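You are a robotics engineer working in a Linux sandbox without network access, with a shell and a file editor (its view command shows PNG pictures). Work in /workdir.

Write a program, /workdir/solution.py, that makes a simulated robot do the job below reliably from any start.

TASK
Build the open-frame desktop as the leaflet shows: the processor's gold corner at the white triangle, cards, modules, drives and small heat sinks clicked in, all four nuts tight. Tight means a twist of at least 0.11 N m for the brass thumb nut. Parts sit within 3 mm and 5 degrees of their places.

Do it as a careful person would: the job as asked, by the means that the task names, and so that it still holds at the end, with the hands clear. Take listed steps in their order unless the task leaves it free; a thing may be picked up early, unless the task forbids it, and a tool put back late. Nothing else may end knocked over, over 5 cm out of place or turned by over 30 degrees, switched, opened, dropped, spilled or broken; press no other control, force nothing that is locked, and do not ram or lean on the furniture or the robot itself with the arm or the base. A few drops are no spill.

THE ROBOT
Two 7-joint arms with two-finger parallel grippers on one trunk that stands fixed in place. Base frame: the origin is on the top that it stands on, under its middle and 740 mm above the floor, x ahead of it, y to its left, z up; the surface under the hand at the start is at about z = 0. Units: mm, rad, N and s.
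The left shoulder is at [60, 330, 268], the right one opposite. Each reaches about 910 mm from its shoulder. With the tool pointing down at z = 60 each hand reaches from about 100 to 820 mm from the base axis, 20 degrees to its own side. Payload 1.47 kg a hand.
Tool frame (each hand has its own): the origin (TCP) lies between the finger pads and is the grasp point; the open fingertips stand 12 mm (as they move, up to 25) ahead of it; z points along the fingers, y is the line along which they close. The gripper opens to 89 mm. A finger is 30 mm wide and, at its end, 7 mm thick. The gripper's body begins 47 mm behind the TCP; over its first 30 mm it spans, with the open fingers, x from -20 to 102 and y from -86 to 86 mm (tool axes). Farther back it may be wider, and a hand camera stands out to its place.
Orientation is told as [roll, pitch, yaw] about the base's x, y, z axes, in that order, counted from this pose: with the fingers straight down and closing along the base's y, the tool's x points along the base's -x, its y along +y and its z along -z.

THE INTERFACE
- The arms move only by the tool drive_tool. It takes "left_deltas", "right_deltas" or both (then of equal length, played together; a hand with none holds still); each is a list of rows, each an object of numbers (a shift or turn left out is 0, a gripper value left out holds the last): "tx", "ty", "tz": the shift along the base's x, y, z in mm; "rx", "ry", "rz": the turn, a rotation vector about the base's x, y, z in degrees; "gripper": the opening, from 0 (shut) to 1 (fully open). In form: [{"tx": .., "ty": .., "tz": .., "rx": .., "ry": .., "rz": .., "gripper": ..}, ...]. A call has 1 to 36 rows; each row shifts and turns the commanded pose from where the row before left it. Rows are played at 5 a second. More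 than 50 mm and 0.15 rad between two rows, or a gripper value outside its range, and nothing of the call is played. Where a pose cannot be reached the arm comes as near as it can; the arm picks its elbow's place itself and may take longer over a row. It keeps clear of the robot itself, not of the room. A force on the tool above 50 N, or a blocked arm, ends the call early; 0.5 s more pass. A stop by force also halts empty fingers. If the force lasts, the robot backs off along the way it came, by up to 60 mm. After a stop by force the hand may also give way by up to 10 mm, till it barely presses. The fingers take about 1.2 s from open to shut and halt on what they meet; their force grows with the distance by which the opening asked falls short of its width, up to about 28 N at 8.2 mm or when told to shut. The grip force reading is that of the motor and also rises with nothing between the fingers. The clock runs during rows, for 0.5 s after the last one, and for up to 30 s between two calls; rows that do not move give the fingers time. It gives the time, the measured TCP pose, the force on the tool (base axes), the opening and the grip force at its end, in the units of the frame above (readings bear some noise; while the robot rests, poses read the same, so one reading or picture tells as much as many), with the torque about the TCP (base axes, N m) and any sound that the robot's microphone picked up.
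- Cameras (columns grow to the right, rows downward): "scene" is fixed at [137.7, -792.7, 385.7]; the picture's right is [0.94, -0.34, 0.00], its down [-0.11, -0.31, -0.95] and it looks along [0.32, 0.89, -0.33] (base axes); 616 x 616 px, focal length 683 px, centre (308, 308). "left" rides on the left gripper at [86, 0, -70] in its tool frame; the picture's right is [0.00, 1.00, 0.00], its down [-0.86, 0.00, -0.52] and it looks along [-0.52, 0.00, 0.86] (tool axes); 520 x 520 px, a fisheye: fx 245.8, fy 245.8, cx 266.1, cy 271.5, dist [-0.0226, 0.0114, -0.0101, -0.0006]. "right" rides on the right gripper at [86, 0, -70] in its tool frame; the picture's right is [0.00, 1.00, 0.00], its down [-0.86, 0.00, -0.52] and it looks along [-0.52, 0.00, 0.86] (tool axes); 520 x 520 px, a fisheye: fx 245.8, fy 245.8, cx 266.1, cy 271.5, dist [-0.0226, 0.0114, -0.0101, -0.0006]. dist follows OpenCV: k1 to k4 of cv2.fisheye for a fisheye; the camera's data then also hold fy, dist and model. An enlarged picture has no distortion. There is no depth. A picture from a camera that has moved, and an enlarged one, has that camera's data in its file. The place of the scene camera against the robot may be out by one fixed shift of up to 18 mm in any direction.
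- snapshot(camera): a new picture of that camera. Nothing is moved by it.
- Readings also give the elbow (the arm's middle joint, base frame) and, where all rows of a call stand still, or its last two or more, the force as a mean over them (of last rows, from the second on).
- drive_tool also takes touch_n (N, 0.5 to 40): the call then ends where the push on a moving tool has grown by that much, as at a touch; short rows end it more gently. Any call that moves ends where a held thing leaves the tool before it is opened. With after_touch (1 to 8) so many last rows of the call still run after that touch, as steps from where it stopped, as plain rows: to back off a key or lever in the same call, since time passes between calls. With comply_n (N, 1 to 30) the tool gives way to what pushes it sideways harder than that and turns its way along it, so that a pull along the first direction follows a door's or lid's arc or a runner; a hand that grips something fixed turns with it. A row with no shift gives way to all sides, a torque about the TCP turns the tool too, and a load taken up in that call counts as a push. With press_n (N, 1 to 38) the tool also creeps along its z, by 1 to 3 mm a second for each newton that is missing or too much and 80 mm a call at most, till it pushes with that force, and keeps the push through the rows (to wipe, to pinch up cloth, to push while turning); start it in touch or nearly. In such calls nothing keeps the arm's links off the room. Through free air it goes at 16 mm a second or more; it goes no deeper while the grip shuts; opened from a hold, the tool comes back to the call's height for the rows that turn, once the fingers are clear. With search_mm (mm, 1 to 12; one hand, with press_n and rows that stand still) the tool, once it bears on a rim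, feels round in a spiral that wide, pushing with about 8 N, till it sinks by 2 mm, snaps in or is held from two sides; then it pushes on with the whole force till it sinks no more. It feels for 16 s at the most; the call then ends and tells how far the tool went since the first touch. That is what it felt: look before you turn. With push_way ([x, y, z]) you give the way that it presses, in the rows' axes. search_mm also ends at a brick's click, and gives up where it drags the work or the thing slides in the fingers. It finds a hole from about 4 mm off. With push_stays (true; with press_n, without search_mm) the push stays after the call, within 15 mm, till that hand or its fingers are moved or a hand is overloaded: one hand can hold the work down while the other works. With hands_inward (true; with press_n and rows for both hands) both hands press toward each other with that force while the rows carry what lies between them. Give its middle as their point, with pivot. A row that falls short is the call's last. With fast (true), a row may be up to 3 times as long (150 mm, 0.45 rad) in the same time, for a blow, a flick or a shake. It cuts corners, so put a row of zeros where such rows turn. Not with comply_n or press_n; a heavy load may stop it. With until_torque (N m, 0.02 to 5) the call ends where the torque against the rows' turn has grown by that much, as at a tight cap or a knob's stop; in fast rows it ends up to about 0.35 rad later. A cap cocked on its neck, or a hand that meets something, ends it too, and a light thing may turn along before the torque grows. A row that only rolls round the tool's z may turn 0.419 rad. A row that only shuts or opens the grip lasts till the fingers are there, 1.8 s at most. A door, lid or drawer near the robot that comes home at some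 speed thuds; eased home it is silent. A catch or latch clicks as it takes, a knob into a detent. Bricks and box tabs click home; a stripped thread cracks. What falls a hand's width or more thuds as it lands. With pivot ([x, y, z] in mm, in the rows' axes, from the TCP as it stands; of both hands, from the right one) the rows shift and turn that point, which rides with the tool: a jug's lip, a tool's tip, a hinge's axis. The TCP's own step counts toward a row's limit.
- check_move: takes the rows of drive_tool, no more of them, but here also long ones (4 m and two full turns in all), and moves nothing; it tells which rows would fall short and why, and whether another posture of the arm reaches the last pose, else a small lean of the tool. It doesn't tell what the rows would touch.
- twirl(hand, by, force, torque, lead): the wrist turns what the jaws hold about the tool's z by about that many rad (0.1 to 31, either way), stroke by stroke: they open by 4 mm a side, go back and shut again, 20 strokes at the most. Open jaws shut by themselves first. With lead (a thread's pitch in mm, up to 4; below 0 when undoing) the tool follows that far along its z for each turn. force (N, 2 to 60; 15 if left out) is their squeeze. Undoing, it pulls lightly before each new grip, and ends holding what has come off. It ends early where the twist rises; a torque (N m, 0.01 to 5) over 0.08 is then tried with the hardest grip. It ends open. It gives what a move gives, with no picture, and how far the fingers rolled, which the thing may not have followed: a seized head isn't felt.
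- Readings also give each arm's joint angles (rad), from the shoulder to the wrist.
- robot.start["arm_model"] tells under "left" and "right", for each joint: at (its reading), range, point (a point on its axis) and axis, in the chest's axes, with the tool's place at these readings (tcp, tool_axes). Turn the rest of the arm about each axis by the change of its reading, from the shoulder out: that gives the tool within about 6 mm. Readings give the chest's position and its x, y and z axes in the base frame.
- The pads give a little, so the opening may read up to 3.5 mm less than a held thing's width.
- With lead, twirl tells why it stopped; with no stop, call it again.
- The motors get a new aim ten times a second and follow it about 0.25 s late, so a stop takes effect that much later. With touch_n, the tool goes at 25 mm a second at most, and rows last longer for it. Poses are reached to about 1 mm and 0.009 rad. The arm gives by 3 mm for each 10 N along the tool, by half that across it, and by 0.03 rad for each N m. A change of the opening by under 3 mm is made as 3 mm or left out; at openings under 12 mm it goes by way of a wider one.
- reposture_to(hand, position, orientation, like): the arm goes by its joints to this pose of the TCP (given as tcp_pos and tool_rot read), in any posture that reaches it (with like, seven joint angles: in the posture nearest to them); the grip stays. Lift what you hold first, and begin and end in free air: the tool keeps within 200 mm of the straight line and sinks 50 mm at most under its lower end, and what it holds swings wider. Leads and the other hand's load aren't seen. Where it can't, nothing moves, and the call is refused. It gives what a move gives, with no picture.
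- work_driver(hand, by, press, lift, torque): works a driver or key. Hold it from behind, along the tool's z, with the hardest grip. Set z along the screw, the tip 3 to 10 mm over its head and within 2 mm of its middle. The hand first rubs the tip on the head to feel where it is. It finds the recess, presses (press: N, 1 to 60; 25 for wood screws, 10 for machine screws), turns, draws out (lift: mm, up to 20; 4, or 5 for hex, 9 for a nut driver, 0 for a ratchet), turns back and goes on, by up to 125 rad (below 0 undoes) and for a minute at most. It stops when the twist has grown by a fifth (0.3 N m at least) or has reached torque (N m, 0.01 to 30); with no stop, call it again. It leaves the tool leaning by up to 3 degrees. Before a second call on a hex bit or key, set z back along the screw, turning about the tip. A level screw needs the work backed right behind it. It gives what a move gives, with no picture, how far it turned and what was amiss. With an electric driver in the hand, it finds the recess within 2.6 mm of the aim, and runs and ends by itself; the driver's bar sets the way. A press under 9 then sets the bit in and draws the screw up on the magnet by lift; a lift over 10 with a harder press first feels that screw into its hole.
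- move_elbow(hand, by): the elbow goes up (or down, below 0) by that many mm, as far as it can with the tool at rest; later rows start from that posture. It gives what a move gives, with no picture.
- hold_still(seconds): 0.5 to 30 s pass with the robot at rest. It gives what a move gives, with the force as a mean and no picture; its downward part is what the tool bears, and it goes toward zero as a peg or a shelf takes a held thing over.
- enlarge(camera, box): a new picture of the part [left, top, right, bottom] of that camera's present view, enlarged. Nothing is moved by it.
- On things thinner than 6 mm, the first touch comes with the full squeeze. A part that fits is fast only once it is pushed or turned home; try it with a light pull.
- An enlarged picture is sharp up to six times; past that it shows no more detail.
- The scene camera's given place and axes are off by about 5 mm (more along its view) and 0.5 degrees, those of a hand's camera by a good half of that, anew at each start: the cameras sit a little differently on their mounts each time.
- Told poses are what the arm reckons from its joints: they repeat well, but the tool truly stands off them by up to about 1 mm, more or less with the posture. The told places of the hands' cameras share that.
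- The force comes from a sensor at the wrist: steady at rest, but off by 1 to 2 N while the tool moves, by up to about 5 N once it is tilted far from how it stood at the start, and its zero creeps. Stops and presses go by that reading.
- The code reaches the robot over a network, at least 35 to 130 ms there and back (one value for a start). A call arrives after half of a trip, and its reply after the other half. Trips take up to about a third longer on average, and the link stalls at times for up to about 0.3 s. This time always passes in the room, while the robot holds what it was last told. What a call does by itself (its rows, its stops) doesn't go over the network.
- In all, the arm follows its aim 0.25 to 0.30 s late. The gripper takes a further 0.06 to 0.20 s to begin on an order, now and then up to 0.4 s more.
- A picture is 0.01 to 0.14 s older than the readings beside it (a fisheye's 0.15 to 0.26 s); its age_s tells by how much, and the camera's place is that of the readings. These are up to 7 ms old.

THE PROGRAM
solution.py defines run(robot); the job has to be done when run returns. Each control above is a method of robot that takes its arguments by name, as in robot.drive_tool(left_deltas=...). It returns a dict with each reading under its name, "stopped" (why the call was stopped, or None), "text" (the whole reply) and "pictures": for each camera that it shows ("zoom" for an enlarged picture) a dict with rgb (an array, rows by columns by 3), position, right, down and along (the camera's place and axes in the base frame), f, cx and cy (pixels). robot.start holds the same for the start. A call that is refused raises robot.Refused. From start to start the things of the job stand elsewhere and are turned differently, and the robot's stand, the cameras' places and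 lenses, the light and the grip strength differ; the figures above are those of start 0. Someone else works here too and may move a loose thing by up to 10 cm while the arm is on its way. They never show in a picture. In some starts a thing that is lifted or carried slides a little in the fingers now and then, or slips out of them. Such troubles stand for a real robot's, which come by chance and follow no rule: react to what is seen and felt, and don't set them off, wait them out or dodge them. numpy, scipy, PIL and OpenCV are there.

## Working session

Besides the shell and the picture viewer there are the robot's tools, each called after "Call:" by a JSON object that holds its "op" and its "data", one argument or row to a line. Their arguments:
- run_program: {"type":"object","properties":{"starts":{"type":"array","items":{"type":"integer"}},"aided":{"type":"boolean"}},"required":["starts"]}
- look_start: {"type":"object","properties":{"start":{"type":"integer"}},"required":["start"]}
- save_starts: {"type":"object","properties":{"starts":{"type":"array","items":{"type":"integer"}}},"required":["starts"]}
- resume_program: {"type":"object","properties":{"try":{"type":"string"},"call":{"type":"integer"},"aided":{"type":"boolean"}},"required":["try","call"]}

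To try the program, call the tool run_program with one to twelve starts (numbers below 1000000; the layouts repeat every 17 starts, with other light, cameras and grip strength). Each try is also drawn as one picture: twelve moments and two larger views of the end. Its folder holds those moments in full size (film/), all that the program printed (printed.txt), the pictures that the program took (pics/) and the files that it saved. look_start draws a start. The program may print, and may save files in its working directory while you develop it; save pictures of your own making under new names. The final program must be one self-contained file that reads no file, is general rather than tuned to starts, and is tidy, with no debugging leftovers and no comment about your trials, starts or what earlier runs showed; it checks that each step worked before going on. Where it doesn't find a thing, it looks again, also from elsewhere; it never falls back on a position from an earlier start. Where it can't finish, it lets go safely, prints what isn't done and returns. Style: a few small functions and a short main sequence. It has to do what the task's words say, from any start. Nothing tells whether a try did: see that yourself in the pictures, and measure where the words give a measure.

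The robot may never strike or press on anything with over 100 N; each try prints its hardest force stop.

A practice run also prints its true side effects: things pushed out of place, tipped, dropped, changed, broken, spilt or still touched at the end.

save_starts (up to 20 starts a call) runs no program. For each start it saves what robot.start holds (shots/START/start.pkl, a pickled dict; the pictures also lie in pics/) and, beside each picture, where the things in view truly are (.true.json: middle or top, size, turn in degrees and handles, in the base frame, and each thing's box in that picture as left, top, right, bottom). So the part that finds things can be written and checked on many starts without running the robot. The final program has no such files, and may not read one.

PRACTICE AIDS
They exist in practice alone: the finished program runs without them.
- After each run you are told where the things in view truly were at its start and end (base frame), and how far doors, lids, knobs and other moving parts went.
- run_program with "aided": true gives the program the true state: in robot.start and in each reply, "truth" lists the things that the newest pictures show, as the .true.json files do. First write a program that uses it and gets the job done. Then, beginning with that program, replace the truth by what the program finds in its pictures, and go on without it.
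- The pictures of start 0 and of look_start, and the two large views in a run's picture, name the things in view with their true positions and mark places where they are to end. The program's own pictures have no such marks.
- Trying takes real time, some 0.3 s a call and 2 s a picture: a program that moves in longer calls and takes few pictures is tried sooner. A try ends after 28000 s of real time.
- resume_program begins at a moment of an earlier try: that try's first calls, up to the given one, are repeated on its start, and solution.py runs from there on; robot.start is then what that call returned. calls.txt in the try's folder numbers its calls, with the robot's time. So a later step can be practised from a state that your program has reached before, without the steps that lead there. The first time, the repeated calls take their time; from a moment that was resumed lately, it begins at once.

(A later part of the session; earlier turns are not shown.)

```bash
cd /workdir; cat src/a_geometry.py src/f_models.py; cat devlog.py exp.py
```

```text
"""Builds the open-frame desktop with two arms, their hand cameras and a box model of every part.

Units are mm, rad and N. Poses are 4 x 4 matrices, often stacked; "a_in_b" is the pose of a in the axes of b.
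"""
import collections
import contextlib
import copy
import itertools
from dataclasses import dataclass, field
from functools import cached_property, lru_cache

import cv2
import numpy as np
from scipy.spatial import ConvexHull
from scipy.spatial.transform import Rotation

RNG = np.random.default_rng(0)
X, Y, Z = np.eye(3)
DEG = np.pi / 180


class Trouble(Exception):
    """A step that did not work."""


class Refusal(Trouble):
    """A call that the robot did not take."""


# ---------------------------------------------------------------- geometry

def unit(v):
    return v / np.maximum(np.linalg.norm(v, axis=-1, keepdims=True), 1e-9)


def pose(shift=(0, 0, 0), turn=(0, 0, 0)):
    """Pose from a shift and a rotation vector."""
    shift, turn = np.broadcast_arrays(np.asarray(shift, float), np.asarray(turn, float))
    out = np.zeros(shift.shape[:-1] + (4, 4))
    out[..., :3, :3] = Rotation.from_rotvec(turn.reshape(-1, 3).copy()).as_matrix().reshape(shift.shape + (3,))
    out[..., :3, 3], out[..., 3, 3] = shift, 1
    return out


def pose_of_axes(origin, x, y, z):
    return np.vstack([np.column_stack([x, y, z, origin]), [0, 0, 0, 1]]).astype(float)


def inv(poses):
    return np.linalg.inv(poses)


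def turn_of(poses):
    return Rotation.from_matrix(poses[..., :3, :3].reshape(-1, 3, 3)).as_rotvec().reshape(poses.shape[:-2] + (3,))


def turned(poses, vectors):
    return vectors @ np.swapaxes(poses[..., :3, :3], -1, -2)


def placed(poses, points):
    return turned(poses, points) + (poses[..., None, :3, 3] if np.ndim(points) > 1 else poses[..., :3, 3])


def nudged(poses, steps):
    """Poses shifted along and turned about the outer axes, each about its own origin."""
    out = pose(turn=steps[..., 3:]) @ poses
    out[..., :3, 3] = poses[..., :3, 3] + steps[..., :3]
    return out


def step_between(start, goal):
    """The step by which nudged takes start to goal."""
    return np.concatenate([goal[..., :3, 3] - start[..., :3, 3], turn_of(goal @ inv(start))], -1)


def ring(middle, radius, count=8):
    angles = np.arange(count) * 2 * np.pi / count
    return middle + radius * np.c_[np.cos(angles), np.sin(angles), 0 * angles]


def turns_about(axis, count):
    return pose(turn=np.arange(count)[:, None] * 2 * np.pi / count * axis)


def levelled(place, height):
    """The pose at another height, with its z turned to the vertical."""
    axis = place[:3, 2]
    return nudged(place, np.r_[0, 0, height - place[2, 3], np.cross(axis, np.sign(axis[2]) * Z)])


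def raised(poses, height):
    return pose(height * Z) @ poses


def backed(tools, distance):
    return tools @ pose(-distance * Z)


@dataclass
class Boxes:
    """Rounded boxes: the poses of their middles (..., n, 4, 4), half sizes (n, 3) and rounding radii (n)."""
    poses: np.ndarray
    half: np.ndarray
    radius: np.ndarray

    @staticmethod
    def of(rows):
        """From rows of x0, x1, y0, y1, z0, z1 and, if wanted, a radius that is added all round."""
        rows = np.array([tuple(row) + (0,) * (7 - len(row)) for row in rows], float).reshape(-1, 7)
        low, high = rows[:, 0:6:2], rows[:, 1:6:2]
        return Boxes(pose((low + high) / 2), np.abs(high - low) / 2, rows[:, 6])

    def at(self, poses):
        return Boxes(poses[..., None, :, :] @ self.poses, self.half, self.radius)

    def __add__(self, other):
        stack = np.broadcast_shapes(self.poses.shape[:-3], other.poses.shape[:-3])
        poses = [np.broadcast_to(b.poses, stack + b.poses.shape[-3:]) for b in (self, other)]
        return Boxes(np.concatenate(poses, -3), np.vstack([self.half, other.half]), np.r_[self.radius, other.radius])

    def __getitem__(self, which):
        return Boxes(self.poses[..., which, :, :], self.half[which], self.radius[which])

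    def extent(self):
        return np.einsum("...nij,nj->...ni", np.abs(self.poses[..., :3, :3]), self.half) + self.radius[:, None]

    def clearance(self, other, limit=30.0):
        """The least gap to the other boxes, up to limit, for each set in the stack; below 0 they overlap."""
        stack = np.broadcast_shapes(self.poses.shape[:-3], other.poses.shape[:-3])
        count = int(np.prod(stack))
        a, b, a_extent, b_extent = (np.broadcast_to(v, stack + v.shape[-n:]).reshape((count,) + v.shape[-n:]) for v, n in
                                    ((self.poses, 3), (other.poses, 3), (self.extent() + limit, 2), (other.extent(), 2)))
        (a_low, a_high), (b_low, b_high) = ((p[..., :3, 3] - e, p[..., :3, 3] + e) for p, e in ((a, a_extent), (b, b_extent)))
        gaps = np.full(count, float(limit))
        for first in range(0, count if len(self.half) else 0, 200):
            some = slice(first, first + 200)
            s, j = np.nonzero(((b_low[some] < a_high[some].max(1)[:, None]) & (b_high[some] > a_low[some].min(1)[:, None])).all(2))
            s += first
            pairs, i = np.nonzero(((b_low[s, j, None] < a_high[s]) & (b_high[s, j, None] > a_low[s])).all(2))
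            s, j = s[pairs], j[pairs]
            np.minimum.at(gaps, s, box_gap(a[s, i], self.half[i], b[s, j], other.half[j]) - self.radius[i] - other.radius[j])
        return gaps.reshape(stack)


def box_gap(a, a_half, b, b_half):
    """The widest gap between paired boxes along their separating axes."""
    b_axes = np.swapaxes(b[:, :3, :3], 1, 2) @ a[:, :3, :3]
    offset = np.einsum("ni,nij->nj", b[:, :3, 3] - a[:, :3, 3], a[:, :3, :3])
    a_axes = np.broadcast_to(np.eye(3), b_axes.shape)
    near_b = offset
    for _ in range(2):
        near_a = np.clip(near_b, -a_half, a_half)
        along_b = np.clip(np.einsum("nij,nj->ni", b_axes, near_a - offset), -b_half, b_half)
        near_b = offset + np.einsum("ni,nij->nj", along_b, b_axes)
    crossed = np.cross(a_axes[:, :, None], b_axes[:, None]).reshape(-1, 9, 3)
    axes = unit(np.concatenate([a_axes, b_axes, crossed, (near_b - near_a)[:, None]], 1) + 1e-7)
    reach = np.abs(axes) @ a_half[..., None] + np.abs(axes @ np.swapaxes(b_axes, 1, 2)) @ b_half[..., None]
    return (np.abs(axes @ offset[..., None]) - reach)[..., 0].max(1, initial=-np.inf)
# ---------------------------------------------------------------- the things of the job
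# The frame's x points to the drive bays and its y to the ports. A part's origin is the middle of what goes into its seat.

#<FRAME
BOARD = 20
SOCKET = np.array([-3, 25])
STUDS = list(itertools.product((-25, 25), repeat=2))
# Colour, middle, size and height above the board.
SLOTS = {"memory 1": ("black", -66, 25, 7, 138.5, 7), "memory 2": ("black", 60, 25, 7, 138.5, 7),
         "graphics": ("blue", -118, 35, 7.1, 89.6, 10), "network": ("white", -162, 35, 7.1, 39.6, 10),
         "power": ("white", 56, -88, 15.6, 56.6, 10), "flash": ("black", -78, -88, 6.8, 25.5, 6.5),
         "coin": ("black", -142, -88, 8.7, 25.5, 10), "chipset": ("grey", -4, -88, 27.8, 27.8, 2.5),
         "regulator": ("grey", -3, 80, 49.8, 9.8, 2.3)}
BAYS = {"orange": (131, -30), "teal": (131, 15), "purple": (131, 60)}
FRAME = ([box("white", -175, 175, -130, 130, 0, 10), block("green", -48, 0, 244, 244, BOARD - 1.6, BOARD),
          block("black", *SOCKET, 43, 43, BOARD, BOARD + 3.8), block("gold", *SOCKET, 32.1, 32.1, BOARD, BOARD + 4),
          box("black", 92, 170, -46, 76, 10, 12), box("steel", -168, -104, 103, 111, BOARD, BOARD + 11.5)]
         + [block(colour, x, y, x_size, y_size, BOARD, BOARD + top) for colour, x, y, x_size, y_size, top in SLOTS.values()]
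         + [block("black", x, y, 76.5, 16, 12, 38.4) for x, y in BAYS.values()]
         + [box("steel", x0, x1, 104, 124, BOARD, BOARD + top) for x0, x1, top in
            ((-78, -61, 28), (-56, -40, 16), (-34, -4, 12), (2, 20, 30), (27, 42, 16))]
         + [block("black", x, y, size, size, BOARD, BOARD + 0.5) for x, y, size in
            ((-134, 60, 8), (-134, 30, 10), (-110, -85, 14), (-42, -65, 8), (-42, -105, 10))])
FRAME_BODY = bounds(FRAME) + Boxes.of([(x, x, y, y, BOARD, 78, 2.5) for x, y in SOCKET + STUDS]
                                      + [(-110, -90, -60, 95, BOARD, BOARD + 8), (-40, 40, -60, -30, BOARD, BOARD + 8)])
#>
#<LEAFLET
LEAFLET = [prism("white", [(0, 0), (262, 150), (0, 150)], -212, 212, 1)]
LEAFLET_SLOPE = pose(turn=np.arctan2(150, 262) * Y)
LEAFLET_BODY = Boxes.of([(0, 80, -215, 215, -40, 302, 6)]).at(LEAFLET_SLOPE)
#>
#<PARTS_RACK
DRIVE_HOLDERS = {"orange": (132, 40, 8), "teal": (132, 85, 8), "purple": (132, -5, 8)}
MEMORY_HOLDERS = {"memory 2": (44, 0, 8), "memory 1": (0, 0, 8)}
PARTS_RACK = ([box("grey", -58, 179, -29, 109, 0, 8), block("grey", 0, 0, 22, 22, 8, 18), block("grey", 55, 70, 15.6, 56.6, 8, 18),
               block("grey", 10, 75, 13, 23, 8, 28), block("grey", -35, 74, 8.7, 25.5, 8, 18)]
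              + [block("grey", x, y, 76.5, 16, 8, 30) for x, y, _ in DRIVE_HOLDERS.values()])
#>
#<CARD_RACK
CARD_RACK = ([box("grey", -119, 68, -83.5, 83.5, 0, 8), block("grey", -54.4, -10, 7, 89.6, 8, 17.5),
              block("grey", -101.4, -11.4, 7, 39.6, 8, 17.5), block("grey", -101, 53, 12, 11, 8, 18),
              block("grey", -101.4, -38, 8, 8, 8, 45)] + [block("grey", x, -63, 3, 8, 8, 45) for x in (-57, -37)]
             + [block("grey", x, 0, 7, 138.5, 8, 14) for x in (0, 44)]
             + [block("grey", x, y, 13, 8, 8, 35) for x in (0, 44) for y in (-62, 62)])
#>
#<PROCESSOR
PROCESSOR = [block("green", 0, 0, 37.2, 37.2, 0, 1.2), block("grey", 0, 0, 30.75, 30.75, 1.2, 4.7),
             prism("gold", [(-14.2, -14.2), (0, -14.2), (-14.2, 0)], 4.7, 4.8)]
#>
#<CHIPSET_SINK
CHIPSET_SINK = ([block("black", 0, 0, 34, 34, 0, 2), block("brass", 0, 0, 34, 34, 2, 13.9)]
                + [block("gold", x, y, 3, 3, 13.9, 14) for x, y in itertools.product(np.linspace(-15.5, 15.5, 7), repeat=2)])
#>
#<REGULATOR_SINK
REGULATOR_SINK = ([block("black", 0, 0, 56, 16, 0, P(5.3))]
                  + [block("black", x, y, 3, 3, 5, 22) for x in np.linspace(-26.5, 26.5, 11) for y in (-6.5, 0, 6.5)])
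#>
#<COOLER
PINS = [*itertools.product(np.linspace(-28.5, 28.5, 13), np.linspace(-17.5, 17.5, 8)),
        *itertools.product(np.linspace(-17.5, 17.5, 8), (-28.5, -23, 23, 28.5))]
COOLER = ([block("grey", 0, 0, 60, 60, 0, 5), block("steel", 0, 0, 60, 38, 5, 25.9), block("steel", 0, 0, 38, 60, 5, 25.9)]
          + [block("white", x, y, 2.9, 2.9, 25.9, 26) for x, y in PINS] + [rod("black", x, y, 2.3, 5, 5.1) for x, y in STUDS])
#>
#<FAN
FAN = ([block("dark", 0, 0, 60, 60, 0, 15), rod("steel", 0, 0, 28.5, 15, 15.05), rod("white", 0, 0, 12.3, 15, 15.1)]
       + [rod("black", x, y, 2.3, 15, 15.1) for x, y in STUDS])
FAN_ON_STUDS = moved(FAN[:3] + [rod("grey", x, y, 1.9, 15, 24) for x, y in STUDS], pose((*SOCKET, BOARD + 36)))
#>
#<NUT
NUT = [rod("ochre", 0, 0, P(4.5), 0, 3), rod("ochre", 0, 0, P(8.6), P(3), 11), rod("any", 0, 0, P(2.1), 11, 11.1)]
#>
#<MEMORY
MEMORY = [block("black", 0, 0, 1.4, 133, 0, 8), block("red", 0, 0, P(6.5), P(132), 8, P(36))]
#>
#<POWER
POWER = ([block("white", 0, 0, P(10), P(51), 0, P(12)), block("yellow", 0, 0, 1.6, P(51.8), 12, P(41.8))]
         + [block("dark", 0, y * 17, P(12.6), P(10.5), P(28.3), P(39.5)) for y in (-1, 0, 1)]
         + [rod("any", y * 17, P(20), P(3.8), -6.5, 6.5, 0) for y in (-1, 0, 1)])
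#>
#<FLASH
FLASH = [block("black", 0, 0, 1.4, 20, 0, 8), block("blue", 0, 0, P(6.2), P(22.8), 8, P(44))]
#>
#<COIN
COIN = [rod("grey", 0, 10, 10, -1.6, 1.6, 0)]
#>
#<NETWORK
BRACKET = [box("steel", -2.7, 15.2, 82, 83, 10, 72), box("steel", -2.7, 15.2, 83, 92.5, 71.5, 72)]
NETWORK = BRACKET + [block("gold", 0, 0, 1.7, 32, 1.2, 5.4), block("green", 0, 0, 1.6, 33.8, 0, 10),
                     box("green", -0.8, 0.8, -30, 82, 10, 62), box("black", 0.8, 9.8, 0, 24, 24, 48),
                     box("grey", 0.8, 14, 60.5, 82, 18, 34), box("grey", 0.8, 14, 60.5, 82, 40, 56)]
GRAPHICS = BRACKET + [block("gold", 0, 0, 1.7, 82, 1.2, 5.4), block("black", 0, 0, 1.6, 83.8, 0, 10),
                      box("black", -0.8, 0.8, -66, 82, 10, 62), box("dark", 0.8, 14.6, -62, 70, 12.3, 59.7),
                      box("grey", 0.8, 8, -62, 70, 59.7, 60), rod("steel", 2, 36, 22.3, 14.6, 14.7, 0),
                      rod("dark", 2, 36, 9.8, 14.6, 14.8, 0)]
#>
#<DRIVE
DRIVE_CAP = [(89.5, 34.3), (104.5, 34.3), (106, 32.9), (106, -32.9), (104.5, -34.3), (89.5, -34.3)]


def drive(colour):
    return [block("dark", 0, 0, 70, 9.6, 0, 91), block("white", 0, 0, 59, 9.8, 31, 67), block(colour, 0, 0, 59, 9.8, 67, 82),
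            prism(colour, DRIVE_CAP, -5.8, 5.8, 1)]
#>
"""logging wrappers used only while developing"""
import pickle,time,sys,os,functools,numpy as np,cv2
sys.path.insert(0,'/workdir')
LOG=open('dev.txt','w'); N=[0]; T0=time.time(); TRUTH={}; ROBOT=[None]; FITS=[]; JOINTS=False
def log(*a): print(*a,file=LOG,flush=True)
def r(x,n=1): return (np.round(np.asarray(x,float),n)+0).tolist()
CAP=[1e9]; DROP=[]; BENCH=[None]; PLAN={}; GL=[None]; DICE=np.random.default_rng()
class GiveUp(BaseException): pass
def callers():
    f=sys._getframe(); out=[]
    while f: out.append(f.f_code.co_name); f=f.f_back
    return out
def inject(spy,name,k):
    arms=[a for a in BENCH[0].arms if a.held]
    if len(arms)!=1: return
    a=arms[0]; who=callers(); phase=DROP[0]; side=a.side
    if k.get('hand',side)!=side or a.other.side+'_deltas' in k or name=='enlarge': return
    if not (phase=='low' and 'pick' in who and 'touch_n' not in k and name=='drive_tool' or phase=='lift' and 'check_hold' in who or phase=='carry' and name=='reposture_to' or phase=='hover' and 'offer' in who and 'check_hold' in who): return
    DROP.clear(); G=GL[0]
    if phase=='carry':
        j=a.joints+DICE.uniform(.15,.9)*(np.array(k['like'])-a.joints); t=a.tool(j)
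        try: spy.reposture_to(hand=side,position=t[:3,3].tolist(),orientation=G['Rotation'].from_matrix((t@G['inv'](G['TOOL_DOWN']))[:3,:3]).as_euler('xyz').tolist(),like=j.tolist())
        except spy.Refused: pass
    log('INJECT',phase,spy.last[side+'_tcp_pos'])
    spy.drive_tool(**{side+'_deltas':[{'gripper':min(1,(a.gap+14)/89)}]*2}); spy.drive_tool(**{side+'_deltas':[{'gripper':0}]})
class Spy:
    def __init__(s,robot): pickle.dump(robot.start,open('start.pkl','wb')); s._r=robot; s.start=robot.start; s.Refused=robot.Refused; s.last=None
    def __getattr__(s,name):
        f=getattr(s._r,name)
        def g(**k):
            if N[0]>CAP[0]: CAP[0]=1e9; raise GiveUp()
            if DROP: inject(s,name,k)
            N[0]+=1
            try: rep=f(**k)
            except s.Refused as e: log(N[0],name,'REFUSED',e); raise
            for t in rep.get('truth') or []: TRUTH.setdefault(t['name'],[]).append((N[0],t))
            if name not in('enlarge','snapshot'):
                s.last=rep; opts={a:b for a,b in k.items() if not a.endswith('_deltas') and a not in('like','position','orientation')}
                side=k.get('hand') or ('left' if 'left_deltas' in k else 'right' if 'right_deltas' in k else None)
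                rows=k.get(str(side)+'_deltas'); d=''
                if rows: d='%dx'%len(rows)+str({a:round(b*(1 if a=='gripper' else len(rows)),2) for a,b in rows[0].items() if abs(b)>.004 or a=='gripper'})
                extra={a:b for a,b in rep.items() if b and 'joints allow' not in a and not a.startswith(('left','right','chest','stopped in','hardest')) and a not in('text','pictures','time','truth','stops so far','head pan, tilt')}
                if 'stopped' in extra: extra['stopped']=extra['stopped'].split(':',1)[-1][:55]
                if side: log(' ',N[0],'t%.0f'%rep['time'],name[:5],side[0],d.replace("'",''),str(opts).replace("'",''),'->',r(rep[side+'_tcp_pos']),'F',r(rep[side+'_contact_force']),'g',rep[side+'_finger_gap'],extra or '',*(['J',r(rep[side+'_joint angles'],2),'E',r(rep[side+'_elbow'],0)] if name=='twirl' or 'blocked' in str(rep['stopped']) or JOINTS else []))
                if name=='twirl' or 'search_mm' in k or (rep.get('heard') and rep['heard']!='snap'): log('     TEXT',' | '.join(l for l in rep['text'].split('\n') if not l.startswith(('left_','right_','chest','time')))[:600])
            return rep
        return g
def truths(name): return TRUTH.get(name,TRUTH.get('brass '+name,[]))[-12:]
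def near(name,p):
    c=[t['centre'] for n,t in TRUTH.get(name,TRUTH.get('brass '+name,[]))[-12:]]
    return r(min((p-np.array(x) for x in c),key=np.linalg.norm)) if c else ''
def install(G):
    log('ENV',{k:v for k,v in os.environ.items() if 'THREAD' in k},cv2.getNumThreads())
    fit0=G['fit']; depth=[0]
    def wrap(name,show=None):
        f=G[name]
        @functools.wraps(f)
        def g(*a,**k):
            t0=time.time(); depth[0]+=1
            try: out=f(*a,**k)
            except G['Trouble'] as e: log(name,'TROUBLE',e); raise
            finally: depth[0]-=1
            if show: log(name,show(a,k,out),'(%.1fs)'%(time.time()-t0))
            return out
        G[name]=g
    wrap('search',lambda a,k,o:'%s r%d q%.2f at %s up %s err %s'%(a[1].name,a[4],o[1],r(G['placed'](o[0],a[1].shape.middle)),r(o[0][2,:3],2),near(a[1].name,G['placed'](o[0],a[1].shape.middle))))
    s0=G['search_strayed']
    def search_strayed(bench,part,views,around,radius,marked=()):
        save_state(bench,'s%d'%N[0]); out=s0(bench,part,views,around,radius,marked)
        pickle.dump(dict(k=bench.parts.index(part),first=part.first_place,olds=[[o.station[2] is v.station[2] for o in bench.first_views].index(True) for v in marked],views=[pack(v) for v in views],around=around,radius=radius,out=out,truth=truths(part.name)),open('stray_%d.pkl'%N[0],'wb'))
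        log('  truth',[(n,t['centre'],t['tilt']) for n,t in truths(part.name)[-(4 if 'nut' in part.name else 2 if 'memory' in part.name else 1):]]); return out
    G['search_strayed']=search_strayed; GL[0]=G
    wrap('calibrate',lambda a,k,o:'%s q%.2f %s'%(a[1].side,o,r(G['step_between'](np.eye(4),a[1].mount)*[1,1,1,1e3,1e3,1e3])))
    wrap('choose',lambda a,k,o:'%s %s %s'%(a[1].name,o[0].side,[(r(g.widths[0]),r(g.tools[0,:3,3],0),r(g.tools[0,:3,2],2),r(g.costs[0])) for g in o[1]]))
    for n in('locate','meeting','take','offer','lay_down'): wrap(n)
    wrap('roll_home',lambda a,k,o:'ROLLED %s'%o); wrap('press_home',lambda a,k,o:'PRESSED %s'%o); wrap('screw_down',lambda a,k,o:'SCREWED %s after %.1f'%(o,a[1].turned))
    f1=G['follow']
    def follow(bench,thing,views):
        p=thing.place; f1(bench,thing,views); log('follow',thing.name,r(G['step_between'](p,thing.place)*[1,1,1,57,57,57]))
    G['follow']=follow
    m0=G['measure']
    def measure(thing,view,spread,wide,others,axes=np.eye(4),stretch=0.,rivals=()):
        shape,guess=thing.shape,thing.place; out=m0(thing,view,spread,wide,others,axes,stretch,rivals); who=sys._getframe(1).f_code.co_name
        c=G['pose'](shape.middle); d=G['step_between'](guess@c,out[0]@c); R=axes[:3,:3]; v=view
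        log('  fit',who,'#%d'%N[0],'q%.2f'%out[1],'d',r(d[:3]@R,2),r(d[3:]@R*57.3),'f%d'%v.lens['f'],'err',near(thing.name,(out[0]@c)[:3,3]))
        os.makedirs('ov',exist_ok=True)
        im=(255*(v.rgb/255)**.7).astype(np.uint8); p=G['placed'](out[0],shape.edges[0]); p=p[v.sees(p,[(shape,out[0])]+list(others))]
        u=np.rint(v.pixels(p)).astype(int); im[u[:,1],u[:,0]]=im[u[:,1]+1,u[:,0]]=im[u[:,1],u[:,0]+1]=(255,0,255); cv2.imwrite('ov/%04d_%s.jpg'%(N[0],who),im[:,:,::-1])
        pickle.dump(dict(solids=shape.solids,guess=guess,out=out,spread=spread,axes=axes,others=[(s.solids,p) for s,p in others],views=[pack(v)]),open('ov/%04d_%s.pkl'%(N[0],who),'wb'))
        return out
    G['measure']=measure
def install_work(G):
    i0,h0,s0,f0=G['install'],G['height_above'],G['survey'],G['find_parts']
    def install(bench,part):
        k=bench.parts.index(part); log('=====',k,part.name); save_state(bench,k); BENCH[0]=bench; CAP[0]=N[0]+600; DROP[:]=[PLAN[k]] if k in PLAN else []
        try: i0(bench,part)
        except GiveUp: log('GAVE UP')
        CAP[0]=1e9; DROP.clear()
        log('RESULT',part.done); failed=not part.done; part.done=True
        if failed:
            print('FAILED',part.name); part.local=part.place; part.base=None
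            for a in bench.arms:
                if a.held: a.held=None; a.open_to(89)
    def height_above(bench,part,seat):
        d=G['step_between'](bench.frame.place@seat,part.place); log('HEIGHT',sys._getframe(1).f_code.co_name[:4],r(d[:3]@bench.frame.place[:3,:3],1)); return h0(bench,part,seat)
    def survey(bench): s0(bench); save_state(bench,'survey'); log('walls',bench.back,bench.left)
    def find_parts(bench,views): save_views(views,'views.pkl'); f0(bench,views)
    def say(*a):
        log('SAY',*a)
        if not PLAN: print(*a)
    G.update(install=install,height_above=height_above,survey=survey,find_parts=find_parts,print=say)
def save_state(b,tag):
    things=[b.frame,b.leaflet,*b.racks,*b.parts]; bases=things+list(b.arms)
    pickle.dump(dict(n=N[0],walls=(b.back,b.left),unknown=(b.unknown.poses,b.unknown.half,b.unknown.radius),arms=[(a.mount,a.tint,a.aim,a.first_view.lens) for a in b.arms],
      things=[(t.name,t.local,bases.index(t.base) if t.base else None,(getattr(t,'done',False),getattr(t,'strayed',False))) for t in things]),open('state_%s.pkl'%tag,'wb')); log('STATE',tag,'call',N[0],'real %.0f'%(time.time()-T0),'cpu %.0f'%time.process_time())
def load_state(G,b,path):
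    s=pickle.load(open(path,'rb')); things=[b.frame,b.leaflet,*b.racks,*b.parts]; bases=things+list(b.arms); N[0]=s['n']
    b.set_walls(*s['walls']); b.unknown=G['Boxes'](*s['unknown'])
    for a,(m,g,aim,_) in zip(b.arms,s['arms']): a.mount[:]=m; a.aim=aim
    for t,(n,l,k,done) in zip(things,s['things']): t.local=l; t.base=None if k is None else bases[k]; t.done,t.strayed=done
def resume(G,robot,run,tag):
    s=int(run.split('start')[1]); st=pickle.load(open(f'/workdir/shots/{s%17}/start.pkl','rb')) if not os.path.exists(f'/workdir/runs/{run}/start.pkl') else pickle.load(open(f'/workdir/runs/{run}/start.pkl','rb'))
    now=robot.start; robot.start=st; b=G['Bench'](robot); pickle.dump(st,open('start.pkl','wb'))
    rep=robot._r.hold_still(seconds=0.5) 
    for a in b.arms: a.read(rep)
    log('resumed',[r(a.joints,2) for a in b.arms])
    load_state(G,b,f'/workdir/runs/{run}/state_{tag}.pkl'); N[0]+=1
    return b
def pack(v): return dict(jpg=cv2.imencode('.png',v.rgb)[1],lens=v.lens,told=v.told,mount=v.mount.copy(),gains=v.gains,riders=[(s.solids,p) for s,p in v.riders])
def save_views(views,name): pickle.dump([pack(v) for v in views],open(name,'wb'))
def final(spy):
    b=BENCH[0]; N0=N[0]
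    if b is None or not TRUTH: return
    CAP[0]=1e9
    try: b.look(b.frame.outline(),420)
    except Exception: pass
    spy.snapshot(camera='scene'); out=[]; fy=truths('computer frame')[-1][1]['yaw']
    for name,L in TRUTH.items():
        for t in {tuple(t['centre']):t for n,t in L if n==L[-1][0]}.values():
            dy=(t['yaw']-fy+45)%90-45
            if np.linalg.norm(np.array(t['centre'])[:2]-b.frame.middle[:2])<200 and (t['tilt']>1 or abs(dy)>1.5): out.append('%s t%d y%d'%(name.split()[0][:6],t['tilt'],dy))
    print('ASKEW',*out); log('ASKEW',*out)
import sys; sys.path.insert(0,'/workdir')
import devlog
_run=run
def run(robot):
    devlog.install(globals()); devlog.install_work(globals())
    spy=devlog.Spy(robot); _run(spy); devlog.final(spy)
```

```bash
cd /workdir; ls runs | tail -14; python3 lg.py 026_start68 5 -v | cut -c1-260 | tail -75
```

```text
025_start7
025_start9
026_start63
026_start64
026_start65
026_start66
026_start67
026_start68
026_start69
026_start70
026_start71
026_start72
026_start75
026_start76
     TEXT head pan,tilt: [0.112,0.97] | fingers rolled: 2.618 | strokes: 2
  359 t610 drive l 22x{tz: 0.47,rx: 0.19,ry: 0.34,rz: 150.17} {touch_n: 5} -> [379.9,144.3,102.0] F [-0.1,-0.3,0.2] g 28.1 
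  360 t619 twirl l  {hand: left,by: 2.6179938779914944,lead: 0.7,torque: 0.16} -> [380.4,144.9,101.6] F [0.0,-0.4,0.3] g 27.6 {'fingers rolled': 2.618,'strokes': 2} J [0.49,-0.12,0.04,2.57,
     TEXT head pan,tilt: [0.112,0.97] | fingers rolled: 2.618 | strokes: 2
  361 t624 drive l 22x{tx: -0.16,ty: -0.36,tz: -0.52,rx: 0.14,rz: 149.83} {touch_n: 5} -> [380.4,144.5,101.6] F [0.1,-0.4,0.3] g 27.6 
  362 t632 twirl l  {hand: left,by: 2.6179938779914944,lead: 0.7,torque: 0.16} -> [380.4,144.9,101.2] F [0.2,-0.2,0.3] g 27.6 {'fingers rolled': 2.618,'strokes': 2} J [0.46,-0.12,0.06,2.58,
     TEXT head pan,tilt: [0.112,0.97] | fingers rolled: 2.618 | strokes: 2
  363 t637 drive l 22x{tx: -0.09,ty: -0.21,tz: -0.41,rx: -0.14,rz: 150.12} {touch_n: 5} -> [380.8,145.0,101.0] F [0.3,0.0,0.3] g 27.6 
  364 t646 twirl l  {hand: left,by: 2.6179938779914944,lead: 0.7,torque: 0.16} -> [380.1,144.2,100.7] F [0.0,-0.2,0.2] g 28.1 {'fingers rolled': 2.618,'strokes': 2} J [0.44,-0.11,0.09,2.57,
     TEXT head pan,tilt: [0.112,0.97] | fingers rolled: 2.618 | strokes: 2
  365 t650 drive l 22x{tx: 0.12,ty: 0.29,tz: -0.2,ry: -0.14,rz: 149.72} {touch_n: 5} -> [380.0,144.5,100.6] F [0.2,-0.4,0.4] g 28.1 
  366 t659 twirl l  {hand: left,by: 2.6179938779914944,lead: 0.7,torque: 0.16} -> [380.6,144.9,100.1] F [-0.1,-0.4,0.4] g 27.6 {'fingers rolled': 2.618,'strokes': 2} J [0.42,-0.11,0.11,2.58
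     TEXT head pan,tilt: [0.112,0.97] | fingers rolled: 2.618 | strokes: 2
  367 t664 drive l 22x{tx: -0.23,ty: -0.25,tz: 0.11,rx: -0.19,ry: -0.34,rz: 150.0} {touch_n: 5} -> [380.9,144.6,100.8] F [0.0,-0.2,0.2] g 27.6 
  368 t672 twirl l  {hand: left,by: 2.6179938779914944,lead: 0.7,torque: 0.16} -> [380.4,144.7,100.4] F [0.2,-0.3,0.3] g 27.6 {'fingers rolled': 2.618,'strokes': 2} J [0.42,-0.12,0.11,2.58,
     TEXT head pan,tilt: [0.112,0.97] | fingers rolled: 2.618 | strokes: 2
  369 t677 drive l 22x{tz: -0.49,ry: 0.17,rz: 150.23} {touch_n: 5} -> [380.6,144.5,100.3] F [0.1,-0.6,0.5] g 27.6 
  370 t686 twirl l  {hand: left,by: 2.6179938779914944,lead: 0.7,torque: 0.16} -> [380.5,144.7,99.8] F [0.4,-0.2,0.5] g 28.1 {'fingers rolled': 2.618,'strokes': 2} J [0.4,-0.11,0.13,2.57,0
     TEXT head pan,tilt: [0.112,0.97] | fingers rolled: 2.618 | strokes: 2
  371 t691 drive l 22x{tz: -0.18,rx: 0.28,rz: 149.72} {touch_n: 5} -> [380.4,145.0,99.7] F [0.2,-0.5,0.4] g 28.1 
  372 t699 twirl l  {hand: left,by: 2.6179938779914944,lead: 0.7,torque: 0.16} -> [380.2,144.0,99.5] F [0.1,0.0,0.3] g 27.6 {'fingers rolled': 2.618,'strokes': 2} J [0.39,-0.11,0.14,2.58,0
     TEXT head pan,tilt: [0.112,0.97] | fingers rolled: 2.618 | strokes: 2
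  373 t704 drive l 22x{tx: 0.14,ty: 0.41,tz: -0.17,rz: 150.0} {touch_n: 5} -> [380.1,144.3,99.3] F [0.2,-0.3,0.4] g 27.6 
  374 t713 twirl l  {hand: left,by: 2.6179938779914944,lead: 0.7,torque: 0.16} -> [380.5,144.9,99.7] F [0.2,-0.3,0.2] g 27.6 {'fingers rolled': 2.618,'strokes': 2} J [0.38,-0.11,0.14,2.58,
     TEXT head pan,tilt: [0.112,0.97] | fingers rolled: 2.618 | strokes: 2
  375 t718 drive l 22x{tx: -0.1,ty: -0.29,tz: -0.66,rx: 0.14,rz: 150.06} {touch_n: 5} -> [380.5,144.8,99.2] F [0.0,-0.4,0.1] g 27.6 
  376 t726 twirl l  {hand: left,by: 2.6179938779914944,lead: 0.7,torque: 0.16} -> [380.3,144.5,98.8] F [0.1,-0.2,0.1] g 28.1 {'fingers rolled': 2.618,'strokes': 2} J [0.38,-0.11,0.15,2.58,
     TEXT head pan,tilt: [0.112,0.97] | fingers rolled: 2.618 | strokes: 2
  377 t731 drive l 22x{tz: 0.16,rz: 149.83} {touch_n: 5} -> [380.5,144.8,98.8] F [0.1,-0.3,0.2] g 28.1 
  378 t740 twirl l  {hand: left,by: 2.6179938779914944,lead: 0.7,torque: 0.16} -> [379.6,144.1,98.7] F [0.1,-0.1,0.2] g 27.6 {'fingers rolled': 2.618,'strokes': 2} J [0.38,-0.12,0.15,2.58,
     TEXT head pan,tilt: [0.112,0.97] | fingers rolled: 2.618 | strokes: 2
  379 t744 drive l 22x{tx: 0.46,ty: 0.28,tz: 0.26,rx: -0.09,ry: 0.32,rz: 150.06} {touch_n: 5} -> [380.0,143.9,98.6] F [0.1,0.0,0.3] g 27.6 
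  380 t753 twirl l  {hand: left,by: 2.6179938779914944,lead: 0.7,torque: 0.16} -> [380.7,145.7,99.2] F [0.2,-0.1,0.2] g 27.6 {'fingers rolled': 2.618,'strokes': 2} J [0.37,-0.11,0.16,2.58,
     TEXT head pan,tilt: [0.112,0.97] | fingers rolled: 2.618 | strokes: 2
  381 t758 drive l 22x{tx: -0.39,ty: -0.79,tz: -0.24,rx: 0.32,ry: 0.09,rz: 150.12} {touch_n: 5} -> [380.7,145.3,99.4] F [0.2,-0.1,0.1] g 27.6 
  382 t766 twirl l  {hand: left,by: 2.6179938779914944,lead: 0.7,torque: 0.16} -> [380.2,144.2,99.0] F [0.1,0.1,0.1] g 28.1 {'fingers rolled': 2.618,'strokes': 2} J [0.37,-0.11,0.16,2.58,0
     TEXT head pan,tilt: [0.112,0.97] | fingers rolled: 2.618 | strokes: 2
  383 t771 drive l 22x{ty: 0.42,rx: -0.21,rz: 150.12} {touch_n: 5} -> [380.1,144.3,98.0] F [0.0,-0.1,0.0] g 28.1 
  384 t800 twirl l  {hand: left,by: 2.6179938779914944,lead: 0.7,torque: 0.16} -> [380.4,144.7,97.6] F [0.2,0.0,0.0] g 26.8 {'fingers rolled': 2.618,'strokes': 5} J [0.4,-0.11,0.12,2.58,0.
     TEXT head pan,tilt: [0.112,0.97] | fingers rolled: 2.618 | strokes: 5
  385 t805 drive l 27x{tz: 1.36,ry: -0.38,rz: -178.83} {touch_n: 5} -> [382.6,133.4,99.8] F [0.2,0.0,0.1] g 26.8 {'stopped': ' the arm was blocked (forearm on something outside); th'} J [2.01,-
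  386 t806 drive l 1x{gripper: 0.29} {} -> [382.3,133.4,99.7] F [0.3,-0.1,0.2] g 26.8 
  387 t807 drive l 4x{tx: -1.18,ty: -0.98,tz: 64.89,rx: -0.1,ry: -0.05} {} -> [381.3,131.3,123.4] F [-0.1,-0.1,-0.1] g 26.8 {'stopped': ' the arm was blocked (forearm on something outside); th
screw_down SCREWED False after 39.3 (235.2s)
SAY thumb nut: the thumb nut is not home
  391 t818 drive l 1x{gripper: 1.0} {} -> [342.4,375.6,302.0] F [-0.2,-0.1,0.2] g 88.8 
  417 t848 drive r 1x{gripper: 1.0} {} -> [107.1,-187.3,310.9] F [-0.4,-0.1,0.5] g 88.8 
follow frame [0.7,-0.2,0.3,-0.2,0.0,0.0]
follow parts rack [0.2,-0.2,0.1,0.0,0.0,0.0]
follow card rack [-0.4,-0.6,0.1,0.0,0.0,-0.1]
STATE s434 call 434 real 1588 cpu 205
  truth []
search thumb nut r600 q0.75 at [380.7,144.6,76.1] up [0.01,0.0,1.0] err  (17.4s)
STATE s444 call 444 real 1621 cpu 216
  truth []
search thumb nut r22 q0.74 at [380.8,144.9,76.3] up [0.0,0.0,1.0] err  (10.3s)
choose thumb nut right [(17.6,[0.0,0.0,30.0],[0.0,0.0,-1.0],1.1)] (5.4s)
  446 t911 drive r 1x{gripper: 0.29} {} -> [307.6,-329.3,620.9] F [-1.5,-0.3,1.1] g 25.6 
  fit take #450 q0.43 d [0.05,-0.41,0.24] [1.0,-0.7,-0.8] f1482 err 
  451 t916 drive r 2x{tx: -0.78,ty: -1.52,tz: -19.78,rx: 0.99,ry: -0.71,rz: -0.82} {} -> [379.9,143.2,145.8] F [-0.5,0.1,0.8] g 25.6 
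  452 t919 drive r 12x{tx: 0.65,ty: 0.98,tz: -44.98} {touch_n: 5} -> [381.2,143.7,101.3] F [-0.8,-0.1,0.4] g 25.6 
  453 t920 drive r 1x{gripper: 0.0} {} -> [380.0,144.5,101.1] F [-3.0,1.4,0.6] g 18.0 
  454 t922 drive r 5x{tx: -0.47,ty: 0.56,tz: 22.09,rx: -0.14,rz: 0.2} {touch_n: 6.5} -> [380.0,144.5,101.1] F [-3.3,-0.4,0.7] g 18.0 {'stopped': ' the force on the tool changed by as much as w
  455 t922 drive r 1x{rx: 0.02,ry: -0.08,rz: 0.11} {touch_n: 10} -> [380.0,144.5,101.1] F [-3.4,-0.2,0.6] g 18.0 
  456 t924 drive r 1x{gripper: 0.29} {} -> [381.0,144.5,101.0] F [-0.6,0.1,0.2] g 26.0 
  457 t925 drive r 4x{tx: 0.15,ty: -1.23,tz: 64.88,rx: -0.02,ry: 0.08,rz: -0.11} {} -> [381.1,142.8,166.7] F [-0.7,-0.3,0.1] g 26.0 
  458 t926 drive r 1x{gripper: 0.29} {} -> [381.2,142.7,166.2] F [-0.6,-0.2,0.0] g 26.0 
  fit check_frame #461 q0.18 d [-1.09,0.68,0.19] [-0.1,0.1,-0.3] f659 err 
  462 t931 drive r 11x{tx: -0.84,ty: 0.8,tz: -39.36,rx: -0.54,ry: -0.25,rz: 74.67} {touch_n: 5} -> [379.9,144.8,98.6] F [-0.5,-0.1,0.4] g 26.0 
  463 t943 twirl r  {hand: right,by: 2.6179938779914944,lead: 0.7,torque: 0.16} -> [380.1,145.4,99.3] F [-0.8,-0.1,0.1] g 27.6 {'stopped': 'the twist at the wrist rose to the torque asked for',
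     TEXT head pan,tilt: [0.112,0.97] | hardest press of base,trunk or arm so far: 143 N | stops so far: 2 | fingers rolled: 0.035 | strokes: 2 | stopped: the twist at the wrist rose to the torque 
  464 t944 drive r 1x{gripper: 0.29} {} -> [380.1,145.4,99.3] F [-0.7,-0.1,0.3] g 24.8 
  465 t945 drive r 4x{tx: 0.26,ty: -0.14,tz: 65.0} {} -> [380.5,145.4,164.5] F [-0.4,0.0,0.1] g 24.8 
screw_down SCREWED True after 39.8 (19.0s)
RESULT True
```

```bash
cd /workdir; cat src/d_arm.py; grep -n "processor" runs/026_start69/dev.txt | head -30
```

```text
# ---------------------------------------------------------------- the arms

OPEN = 89.0
TOOL_DOWN = pose(turn=np.pi * Y)
# The right arm's links when it stands straight up, from its foot: the joint that carries each, and its box.
LINKS = [(0, (0, 0, 0, 0, -50, 270, 70)), (0, (0, 0, 0, 0, -10, 0, 76)), (1, (-15, 15, -15, 85, 253, 283, 46)),
         (2, (-20, 20, 85, 95, 243, 392, 36)), (2, (-10, 10, -10, 85, 355, 390, 40)), (3, (0, 0, 0, 10, 400, 520, 44)),
         (3, (25, 70, -85, 45, 540, 578, 32)), (4, (-40, 45, -85, -80, 575, 665, 32)),
         (4, (-37, -13, -80, 12, 645, 665, 32)), (4, (-25, -25, 0, 0, 660, 770, 44)),
         (5, (-43, -7, -65, -50, 815, 922, 24)), (6, (-110, -13, -35, 33, 892, 915, 30)),
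         (6, (-101, -101, 0, 0, 895, 985, 41)), (6, (-70, -70, 0, 0, 930, 940, 40))]
PALM = [(-5, 5, -33, 33, -100, -67, 20), (-7, 7, -22, 22, -125, -110, 30), (-58, -28, -18, 18, -131, -84),
        (0, 0, -20, 20, -165, -160, 38), (74, 102, -13, 13, -100, -62), (35, 80, -4, 4, -130, -90)]
TRUNK = [(0, 0, 0, 0, 0, 80, 48), (-110, 35, -15, 15, 110, 135, 15), (-70, -70, 0, 0, 100, 700, 42)]


def fingertip(gap):
    """How far the fingertips stand ahead of the TCP."""
    return np.sqrt(55 ** 2 - (gap / 2 - 9) ** 2) - 30


def finger_rows(gap):
    y, tip = gap / 2, fingertip(gap)
    rows = [(-15, 15, y, y + 7, tip - 40, tip), (-9, 9, y + 7, y + 14, tip - 45, tip - 11),
            (-15, 15, min(y + 3, 14), y + 18, -60, tip - 54), (-15, 15, y + 3, y + 18, tip - 54, tip - 40),
            (-10, 10, y + 14, y + 33, tip - 72, tip - 50), (-8, 8, y + 25, y + 52 - gap / 9, -95, tip - 62)]
    return [(x0, x1, side * y0, side * y1, z0, z1) for x0, x1, y0, y1, z0, z1 in rows for side in (1, -1)]


def hand_boxes(gap, slack=0.0):
    """The room that the hand takes up as each finger opens by slack."""
    ends = np.array([finger_rows(gap), finger_rows(min(gap + 2 * slack, OPEN))]).reshape(2, -1, 3, 2)
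    return Boxes.of(list(np.stack([ends.min((0, 3)), ends.max((0, 3))], -1).reshape(-1, 6)) + PALM)


def between_fingers(gap):
    return Boxes.of([(-15, 15, -gap / 2 - 1, gap / 2 + 1, fingertip(gap) - 40, fingertip(gap))])


@lru_cache(maxsize=8)
def hand_shape(gap):
    """The parts of the hand that its own camera sees."""
    return Shape([box("dark", *row) for row in finger_rows(gap)[:10] + [(-28, 28, -55, 55, -130, -45)]])


def downward(position, yaw):
    return pose(position, np.multiply.outer(yaw, Z)) @ TOOL_DOWN


class Kinematics:
    """One arm's joints and links, for stacks of joint angles."""

    def __init__(self, start, side):
        model = start["arm_model"][side]
        chest = pose_of_axes(start["chest position"], *start["chest axes"])
        self.limits = np.array(model["range"]).T
        self.points, self.axes = placed(chest, np.array(model["point"])), turned(chest, unit(np.array(model["axis"])))
        self.zero, self.tcp = np.array(model["at"]), chest @ pose_of_axes(model["tcp"], *model["tool_axes"])
        self.foot = self.points[0] * [1, 1, 0]
        self.rolling = np.eye(7)[6] * (self.axes[6] @ self.tcp[:3, 2]).round()  # the joints' change as the tool rolls
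        self.carriers = [joint for joint, _ in LINKS]
        self.links = Boxes.of(row for _, row in LINKS)
        self.links.poses[:, 1, 3] *= self.axes[0, 2].round()
        self.links = self.links.at(pose(self.foot))
        self.links.poses = inv(self.frames(np.zeros(7))[self.carriers]) @ self.links.poses

    def frames(self, joints):
        """How the foot and each of the seven links have moved."""
        moves = pose(turn=(joints - self.zero)[..., None] * self.axes)
        moves[..., :3, 3] = self.points - np.einsum("...nij,nj->...ni", moves[..., :3, :3], self.points)
        frames = [np.broadcast_to(np.eye(4), moves.shape[:-3] + (4, 4))]
        for joint in range(7):
            frames.append(frames[-1] @ moves[..., joint, :, :])
        return np.stack(frames, -3)

    def tool(self, joints):
        return self.frames(joints)[..., 7, :, :] @ self.tcp

    def link_boxes(self, joints):
        return Boxes(self.frames(joints)[..., self.carriers, :, :] @ self.links.poses, self.links.half, self.links.radius)

    def solve(self, tools, joints, swivel=None, rounds=25):
        """Joint angles for the tool poses, from a first guess, and whether they reach them."""
        joints = np.array(np.broadcast_to(joints, tools.shape[:-2] + (7,)))
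        weights = np.r_[np.full(3, 1 / 300), 1, 1, 1]
        for turn in range(rounds + 1):
            frames = self.frames(joints)
            tool = frames[..., 7, :, :] @ self.tcp
            error = step_between(tool, tools) * weights
            if turn == rounds:
                break
            axes = np.einsum("...nij,nj->...ni", frames[..., :7, :3, :3], self.axes)
            points = np.einsum("...nij,nj->...ni", frames[..., :7, :3, :3], self.points) + frames[..., :7, :3, 3]
            rates = np.concatenate([np.cross(axes, tool[..., None, :3, 3] - points), axes], -1) * weights
            inverse = rates @ inv(np.swapaxes(rates, -1, -2) @ rates + 2e-4 * np.eye(6))
            wish = np.zeros_like(joints)
            if swivel is not None and turn < rounds - 4:
                wish[..., 2] = 0.7 * (swivel - joints[..., 2])
            step = wish + (inverse @ (error[..., None] - np.swapaxes(rates, -1, -2) @ wish[..., None]))[..., 0]
            joints = joints + step / np.maximum(1, np.abs(step[..., :6]).max(-1, keepdims=True) / 0.5)
            joints[..., :6] = np.clip(joints[..., :6], self.limits[0, :6] + 0.06, self.limits[1, :6] - 0.06)
        if swivel is not None:
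            joints[..., 6] = (joints[..., 6] + np.pi) % (2 * np.pi) - np.pi
        inside = (np.abs(joints[..., 6]) < self.limits[1, 6] - 0.1) & (joints[..., 3] > 0.4)
        return joints, inside & (np.abs(error).max(-1) < 1e-3)

    def guess(self, tools, swivel, twist):
        """A first guess of the joint angles, with the elbow up."""
        wrist = backed(tools, 240)[..., :3, 3] - self.foot
        bearing = np.arctan2(wrist[..., 1], wrist[..., 0]) * self.axes[0, 2]
        joints = np.tile([0, 0, swivel, 1.9, twist, 1.2, 0], bearing.shape + (1,))
        joints[..., 0] = bearing - swivel
        joints[..., 6] = turn_of(inv(self.tool(joints)) @ tools)[..., 2] * self.rolling[6]
        return joints
52:===== 0 processor
57:search processor r22 q0.54 at [440.9, -79.0, 20.9] up [0.01, 0.0, 1.0] err [-0.1, 0.0, 0.9] (1.4s)
58:choose processor right [(30.8, [0.0, 0.0, 26.0], [0.0, 0.0, -1.0], 1.4)] (0.4s)
70:choose processor right [(34.2, [0.0, 0.0, 23.0], [0.0, 0.0, -1.0], 0.0), (37.2, [0.0, 0.0, 6.0], [0.0, 0.0, 1.0], 4.2), (30.8, [0.0, 0.0, 26.0], [0.0, 0.0, -1.0], 9.1)] (9.7s)
78:take TROUBLE the processor is no longer where it was
79:SAY processor: the processor is no longer where it was
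81:choose processor right [(34.2, [-8.0, -2.0, 16.0], [0.4, 0.01, -0.92], 0.0), (37.2, [14.0, 0.0, -21.0], [-0.87, 0.0, 0.5], 6.0), (30.8, [0.0, 0.0, 26.0], [0.0, 0.0, -1.0], 10.6)] (6.3s)
97:choose processor left [(38.6, [14.0, 0.0, -21.0], [-0.87, 0.01, 0.5], 0.0), (30.8, [0.0, 0.0, 26.0], [0.0, 0.0, -1.0], 4.6)] (0.6s)
117:choose processor right [(31.8, [0.0, -1.0, 26.0], [0.01, 0.01, -1.0], 0.0)] (0.1s)
123:offer TROUBLE the processor slipped out of the fingers
124:SAY processor: the processor slipped out of the fingers
153:search processor r600 q0.85 at [511.5, 72.6, 2.2] up [-0.01, -0.01, -1.0] err [107.5, 139.6, -126.8] (60.6s)
160:search processor r22 q0.61 at [511.7, 72.0, 2.4] up [0.01, 0.0, -1.0] err [107.7, 139.0, -126.6] (37.6s)
161:choose processor left [(37.2, [0.0, -9.0, -25.0], [0.0, 0.71, 0.71], 5.3), (30.8, [0.0, 0.0, 26.0], [0.0, 0.0, -1.0], 9.9)] (1.5s)
175:choose processor left [(38.6, [3.0, 0.0, -25.0], [0.37, -0.01, 0.93], 0.0), (30.8, [0.0, 0.0, 26.0], [0.0, 0.0, -1.0], 4.6)] (0.6s)
181:choose processor left [(38.6, [11.0, -1.0, -23.0], [0.06, 0.0, 1.0], 0.0), (30.8, [0.0, 0.0, 26.0], [0.0, 0.0, -1.0], 4.8)] (0.7s)
202:choose processor right [(31.8, [-1.0, 1.0, 26.0], [0.0, -0.01, -1.0], 0.0)] (0.0s)
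215:SAY Not done: processor, chipset heat sink, regulator heat sink, processor cooler, cooler fan, thumb nut, thumb nut, thumb nut, thumb nut, memory stick, memory stick, power module, flash module, coin cell, network card, graphics card, orange disk drive, teal disk drive, purple disk drive
```

```bash
cd /workdir; for d in runs/02[3-6]_*; do echo $d $(grep -o "hardest press[^|]*" $d/dev.txt | sort -u | tr '\n' ';') blocked=$(grep -c "blocked" $d/dev.txt); done; ls runs/026_start68; grep -n "blocked" runs/026_start*/dev.txt | cut -c1-420
```

```text
runs/023_start51 blocked=0
runs/023_start52 blocked=0
runs/023_start53 blocked=0
runs/023_start54 blocked=0
runs/023_start55 blocked=0
runs/023_start56 blocked=0
runs/023_start57 blocked=0
runs/023_start58 blocked=0
runs/023_start59 blocked=0
runs/023_start60 blocked=0
runs/023_start61 blocked=0
runs/023_start62 blocked=0
runs/024_start10 blocked=
runs/024_start7 blocked=
runs/024_start8 blocked=
runs/024_start9 blocked=
runs/025_start10 blocked=
runs/025_start7 blocked=
runs/025_start9 blocked=
runs/026_start63 blocked=0
runs/026_start64 blocked=0
runs/026_start65 blocked=0
runs/026_start66 blocked=0
runs/026_start67 blocked=0
runs/026_start68 hardest press of base, trunk or arm so far: 143 N ; blocked=2
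runs/026_start69 blocked=0
runs/026_start70 hardest press of base, trunk or arm so far: 51 N ; blocked=1
runs/026_start71 blocked=0
runs/026_start72 blocked=0
runs/026_start75 blocked=0
runs/026_start76 blocked=0
calls.txt
dev.txt
film
film.png
ov
pics
printed.txt
solution.py
start.pkl
state_0.pkl
state_1.pkl
state_10.pkl
state_11.pkl
state_12.pkl
state_13.pkl
state_14.pkl
state_15.pkl
state_16.pkl
state_17.pkl
state_18.pkl
state_2.pkl
state_3.pkl
state_4.pkl
state_5.pkl
state_6.pkl
state_7.pkl
state_8.pkl
state_9.pkl
state_s434.pkl
state_s444.pkl
state_survey.pkl
stray_434.pkl
stray_444.pkl
views.pkl
runs/026_start68/dev.txt:350:  385 t805 drive l 27x{tz: 1.36, ry: -0.38, rz: -178.83} {touch_n: 5} -> [382.6, 133.4, 99.8] F [0.2, 0.0, 0.1] g 26.8 {'stopped': ' the arm was blocked (forearm on something outside); th'} J [2.01, -0.63, -1.44, 2.49, -0.84, 0.94, -3.05] E [177.0, 458.0, 509.0]
runs/026_start68/dev.txt:352:  387 t807 drive l 4x{tx: -1.18, ty: -0.98, tz: 64.89, rx: -0.1, ry: -0.05} {} -> [381.3, 131.3, 123.4] F [-0.1, -0.1, -0.1] g 26.8 {'stopped': ' the arm was blocked (forearm on something outside); th'} J [1.98, -0.72, -1.35, 2.47, -0.87, 1.06, -3.01] E [180.0, 479.0, 496.0]
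runs/026_start70/dev.txt:1011:  1012 t2326 repos l  {hand: left} -> [420.0, 195.9, 516.5] F [-0.7, -0.4, 0.3] g 56.0 {'stopped': ' the arm was blocked (forearm on something outside); th', 'stopped (left hand)': 'the arm was blocked (forearm on something outside); the commanded pose is now the measured one'} J [0.61, -0.98, 0.0, 2.62, 1.54, -0.09, -0.93] E [-115.0, 453.0, 475.0]grep: runs/024_start10/dev.txt: No such file or directory
grep: runs/024_start10/dev.txt: No such file or directory
grep: runs/024_start7/dev.txt: No such file or directory
grep: runs/024_start7/dev.txt: No such file or directory
grep: runs/024_start8/dev.txt: No such file or directory
grep: runs/024_start8/dev.txt: No such file or directory
grep: runs/024_start9/dev.txt: No such file or directory
grep: runs/024_start9/dev.txt: No such file or directory
grep: runs/025_start10/dev.txt: No such file or directory
grep: runs/025_start10/dev.txt: No such file or directory
grep: runs/025_start7/dev.txt: No such file or directory
grep: runs/025_start7/dev.txt: No such file or directory
grep: runs/025_start9/dev.txt: No such file or directory
grep: runs/025_start9/dev.txt: No such file or directory
```

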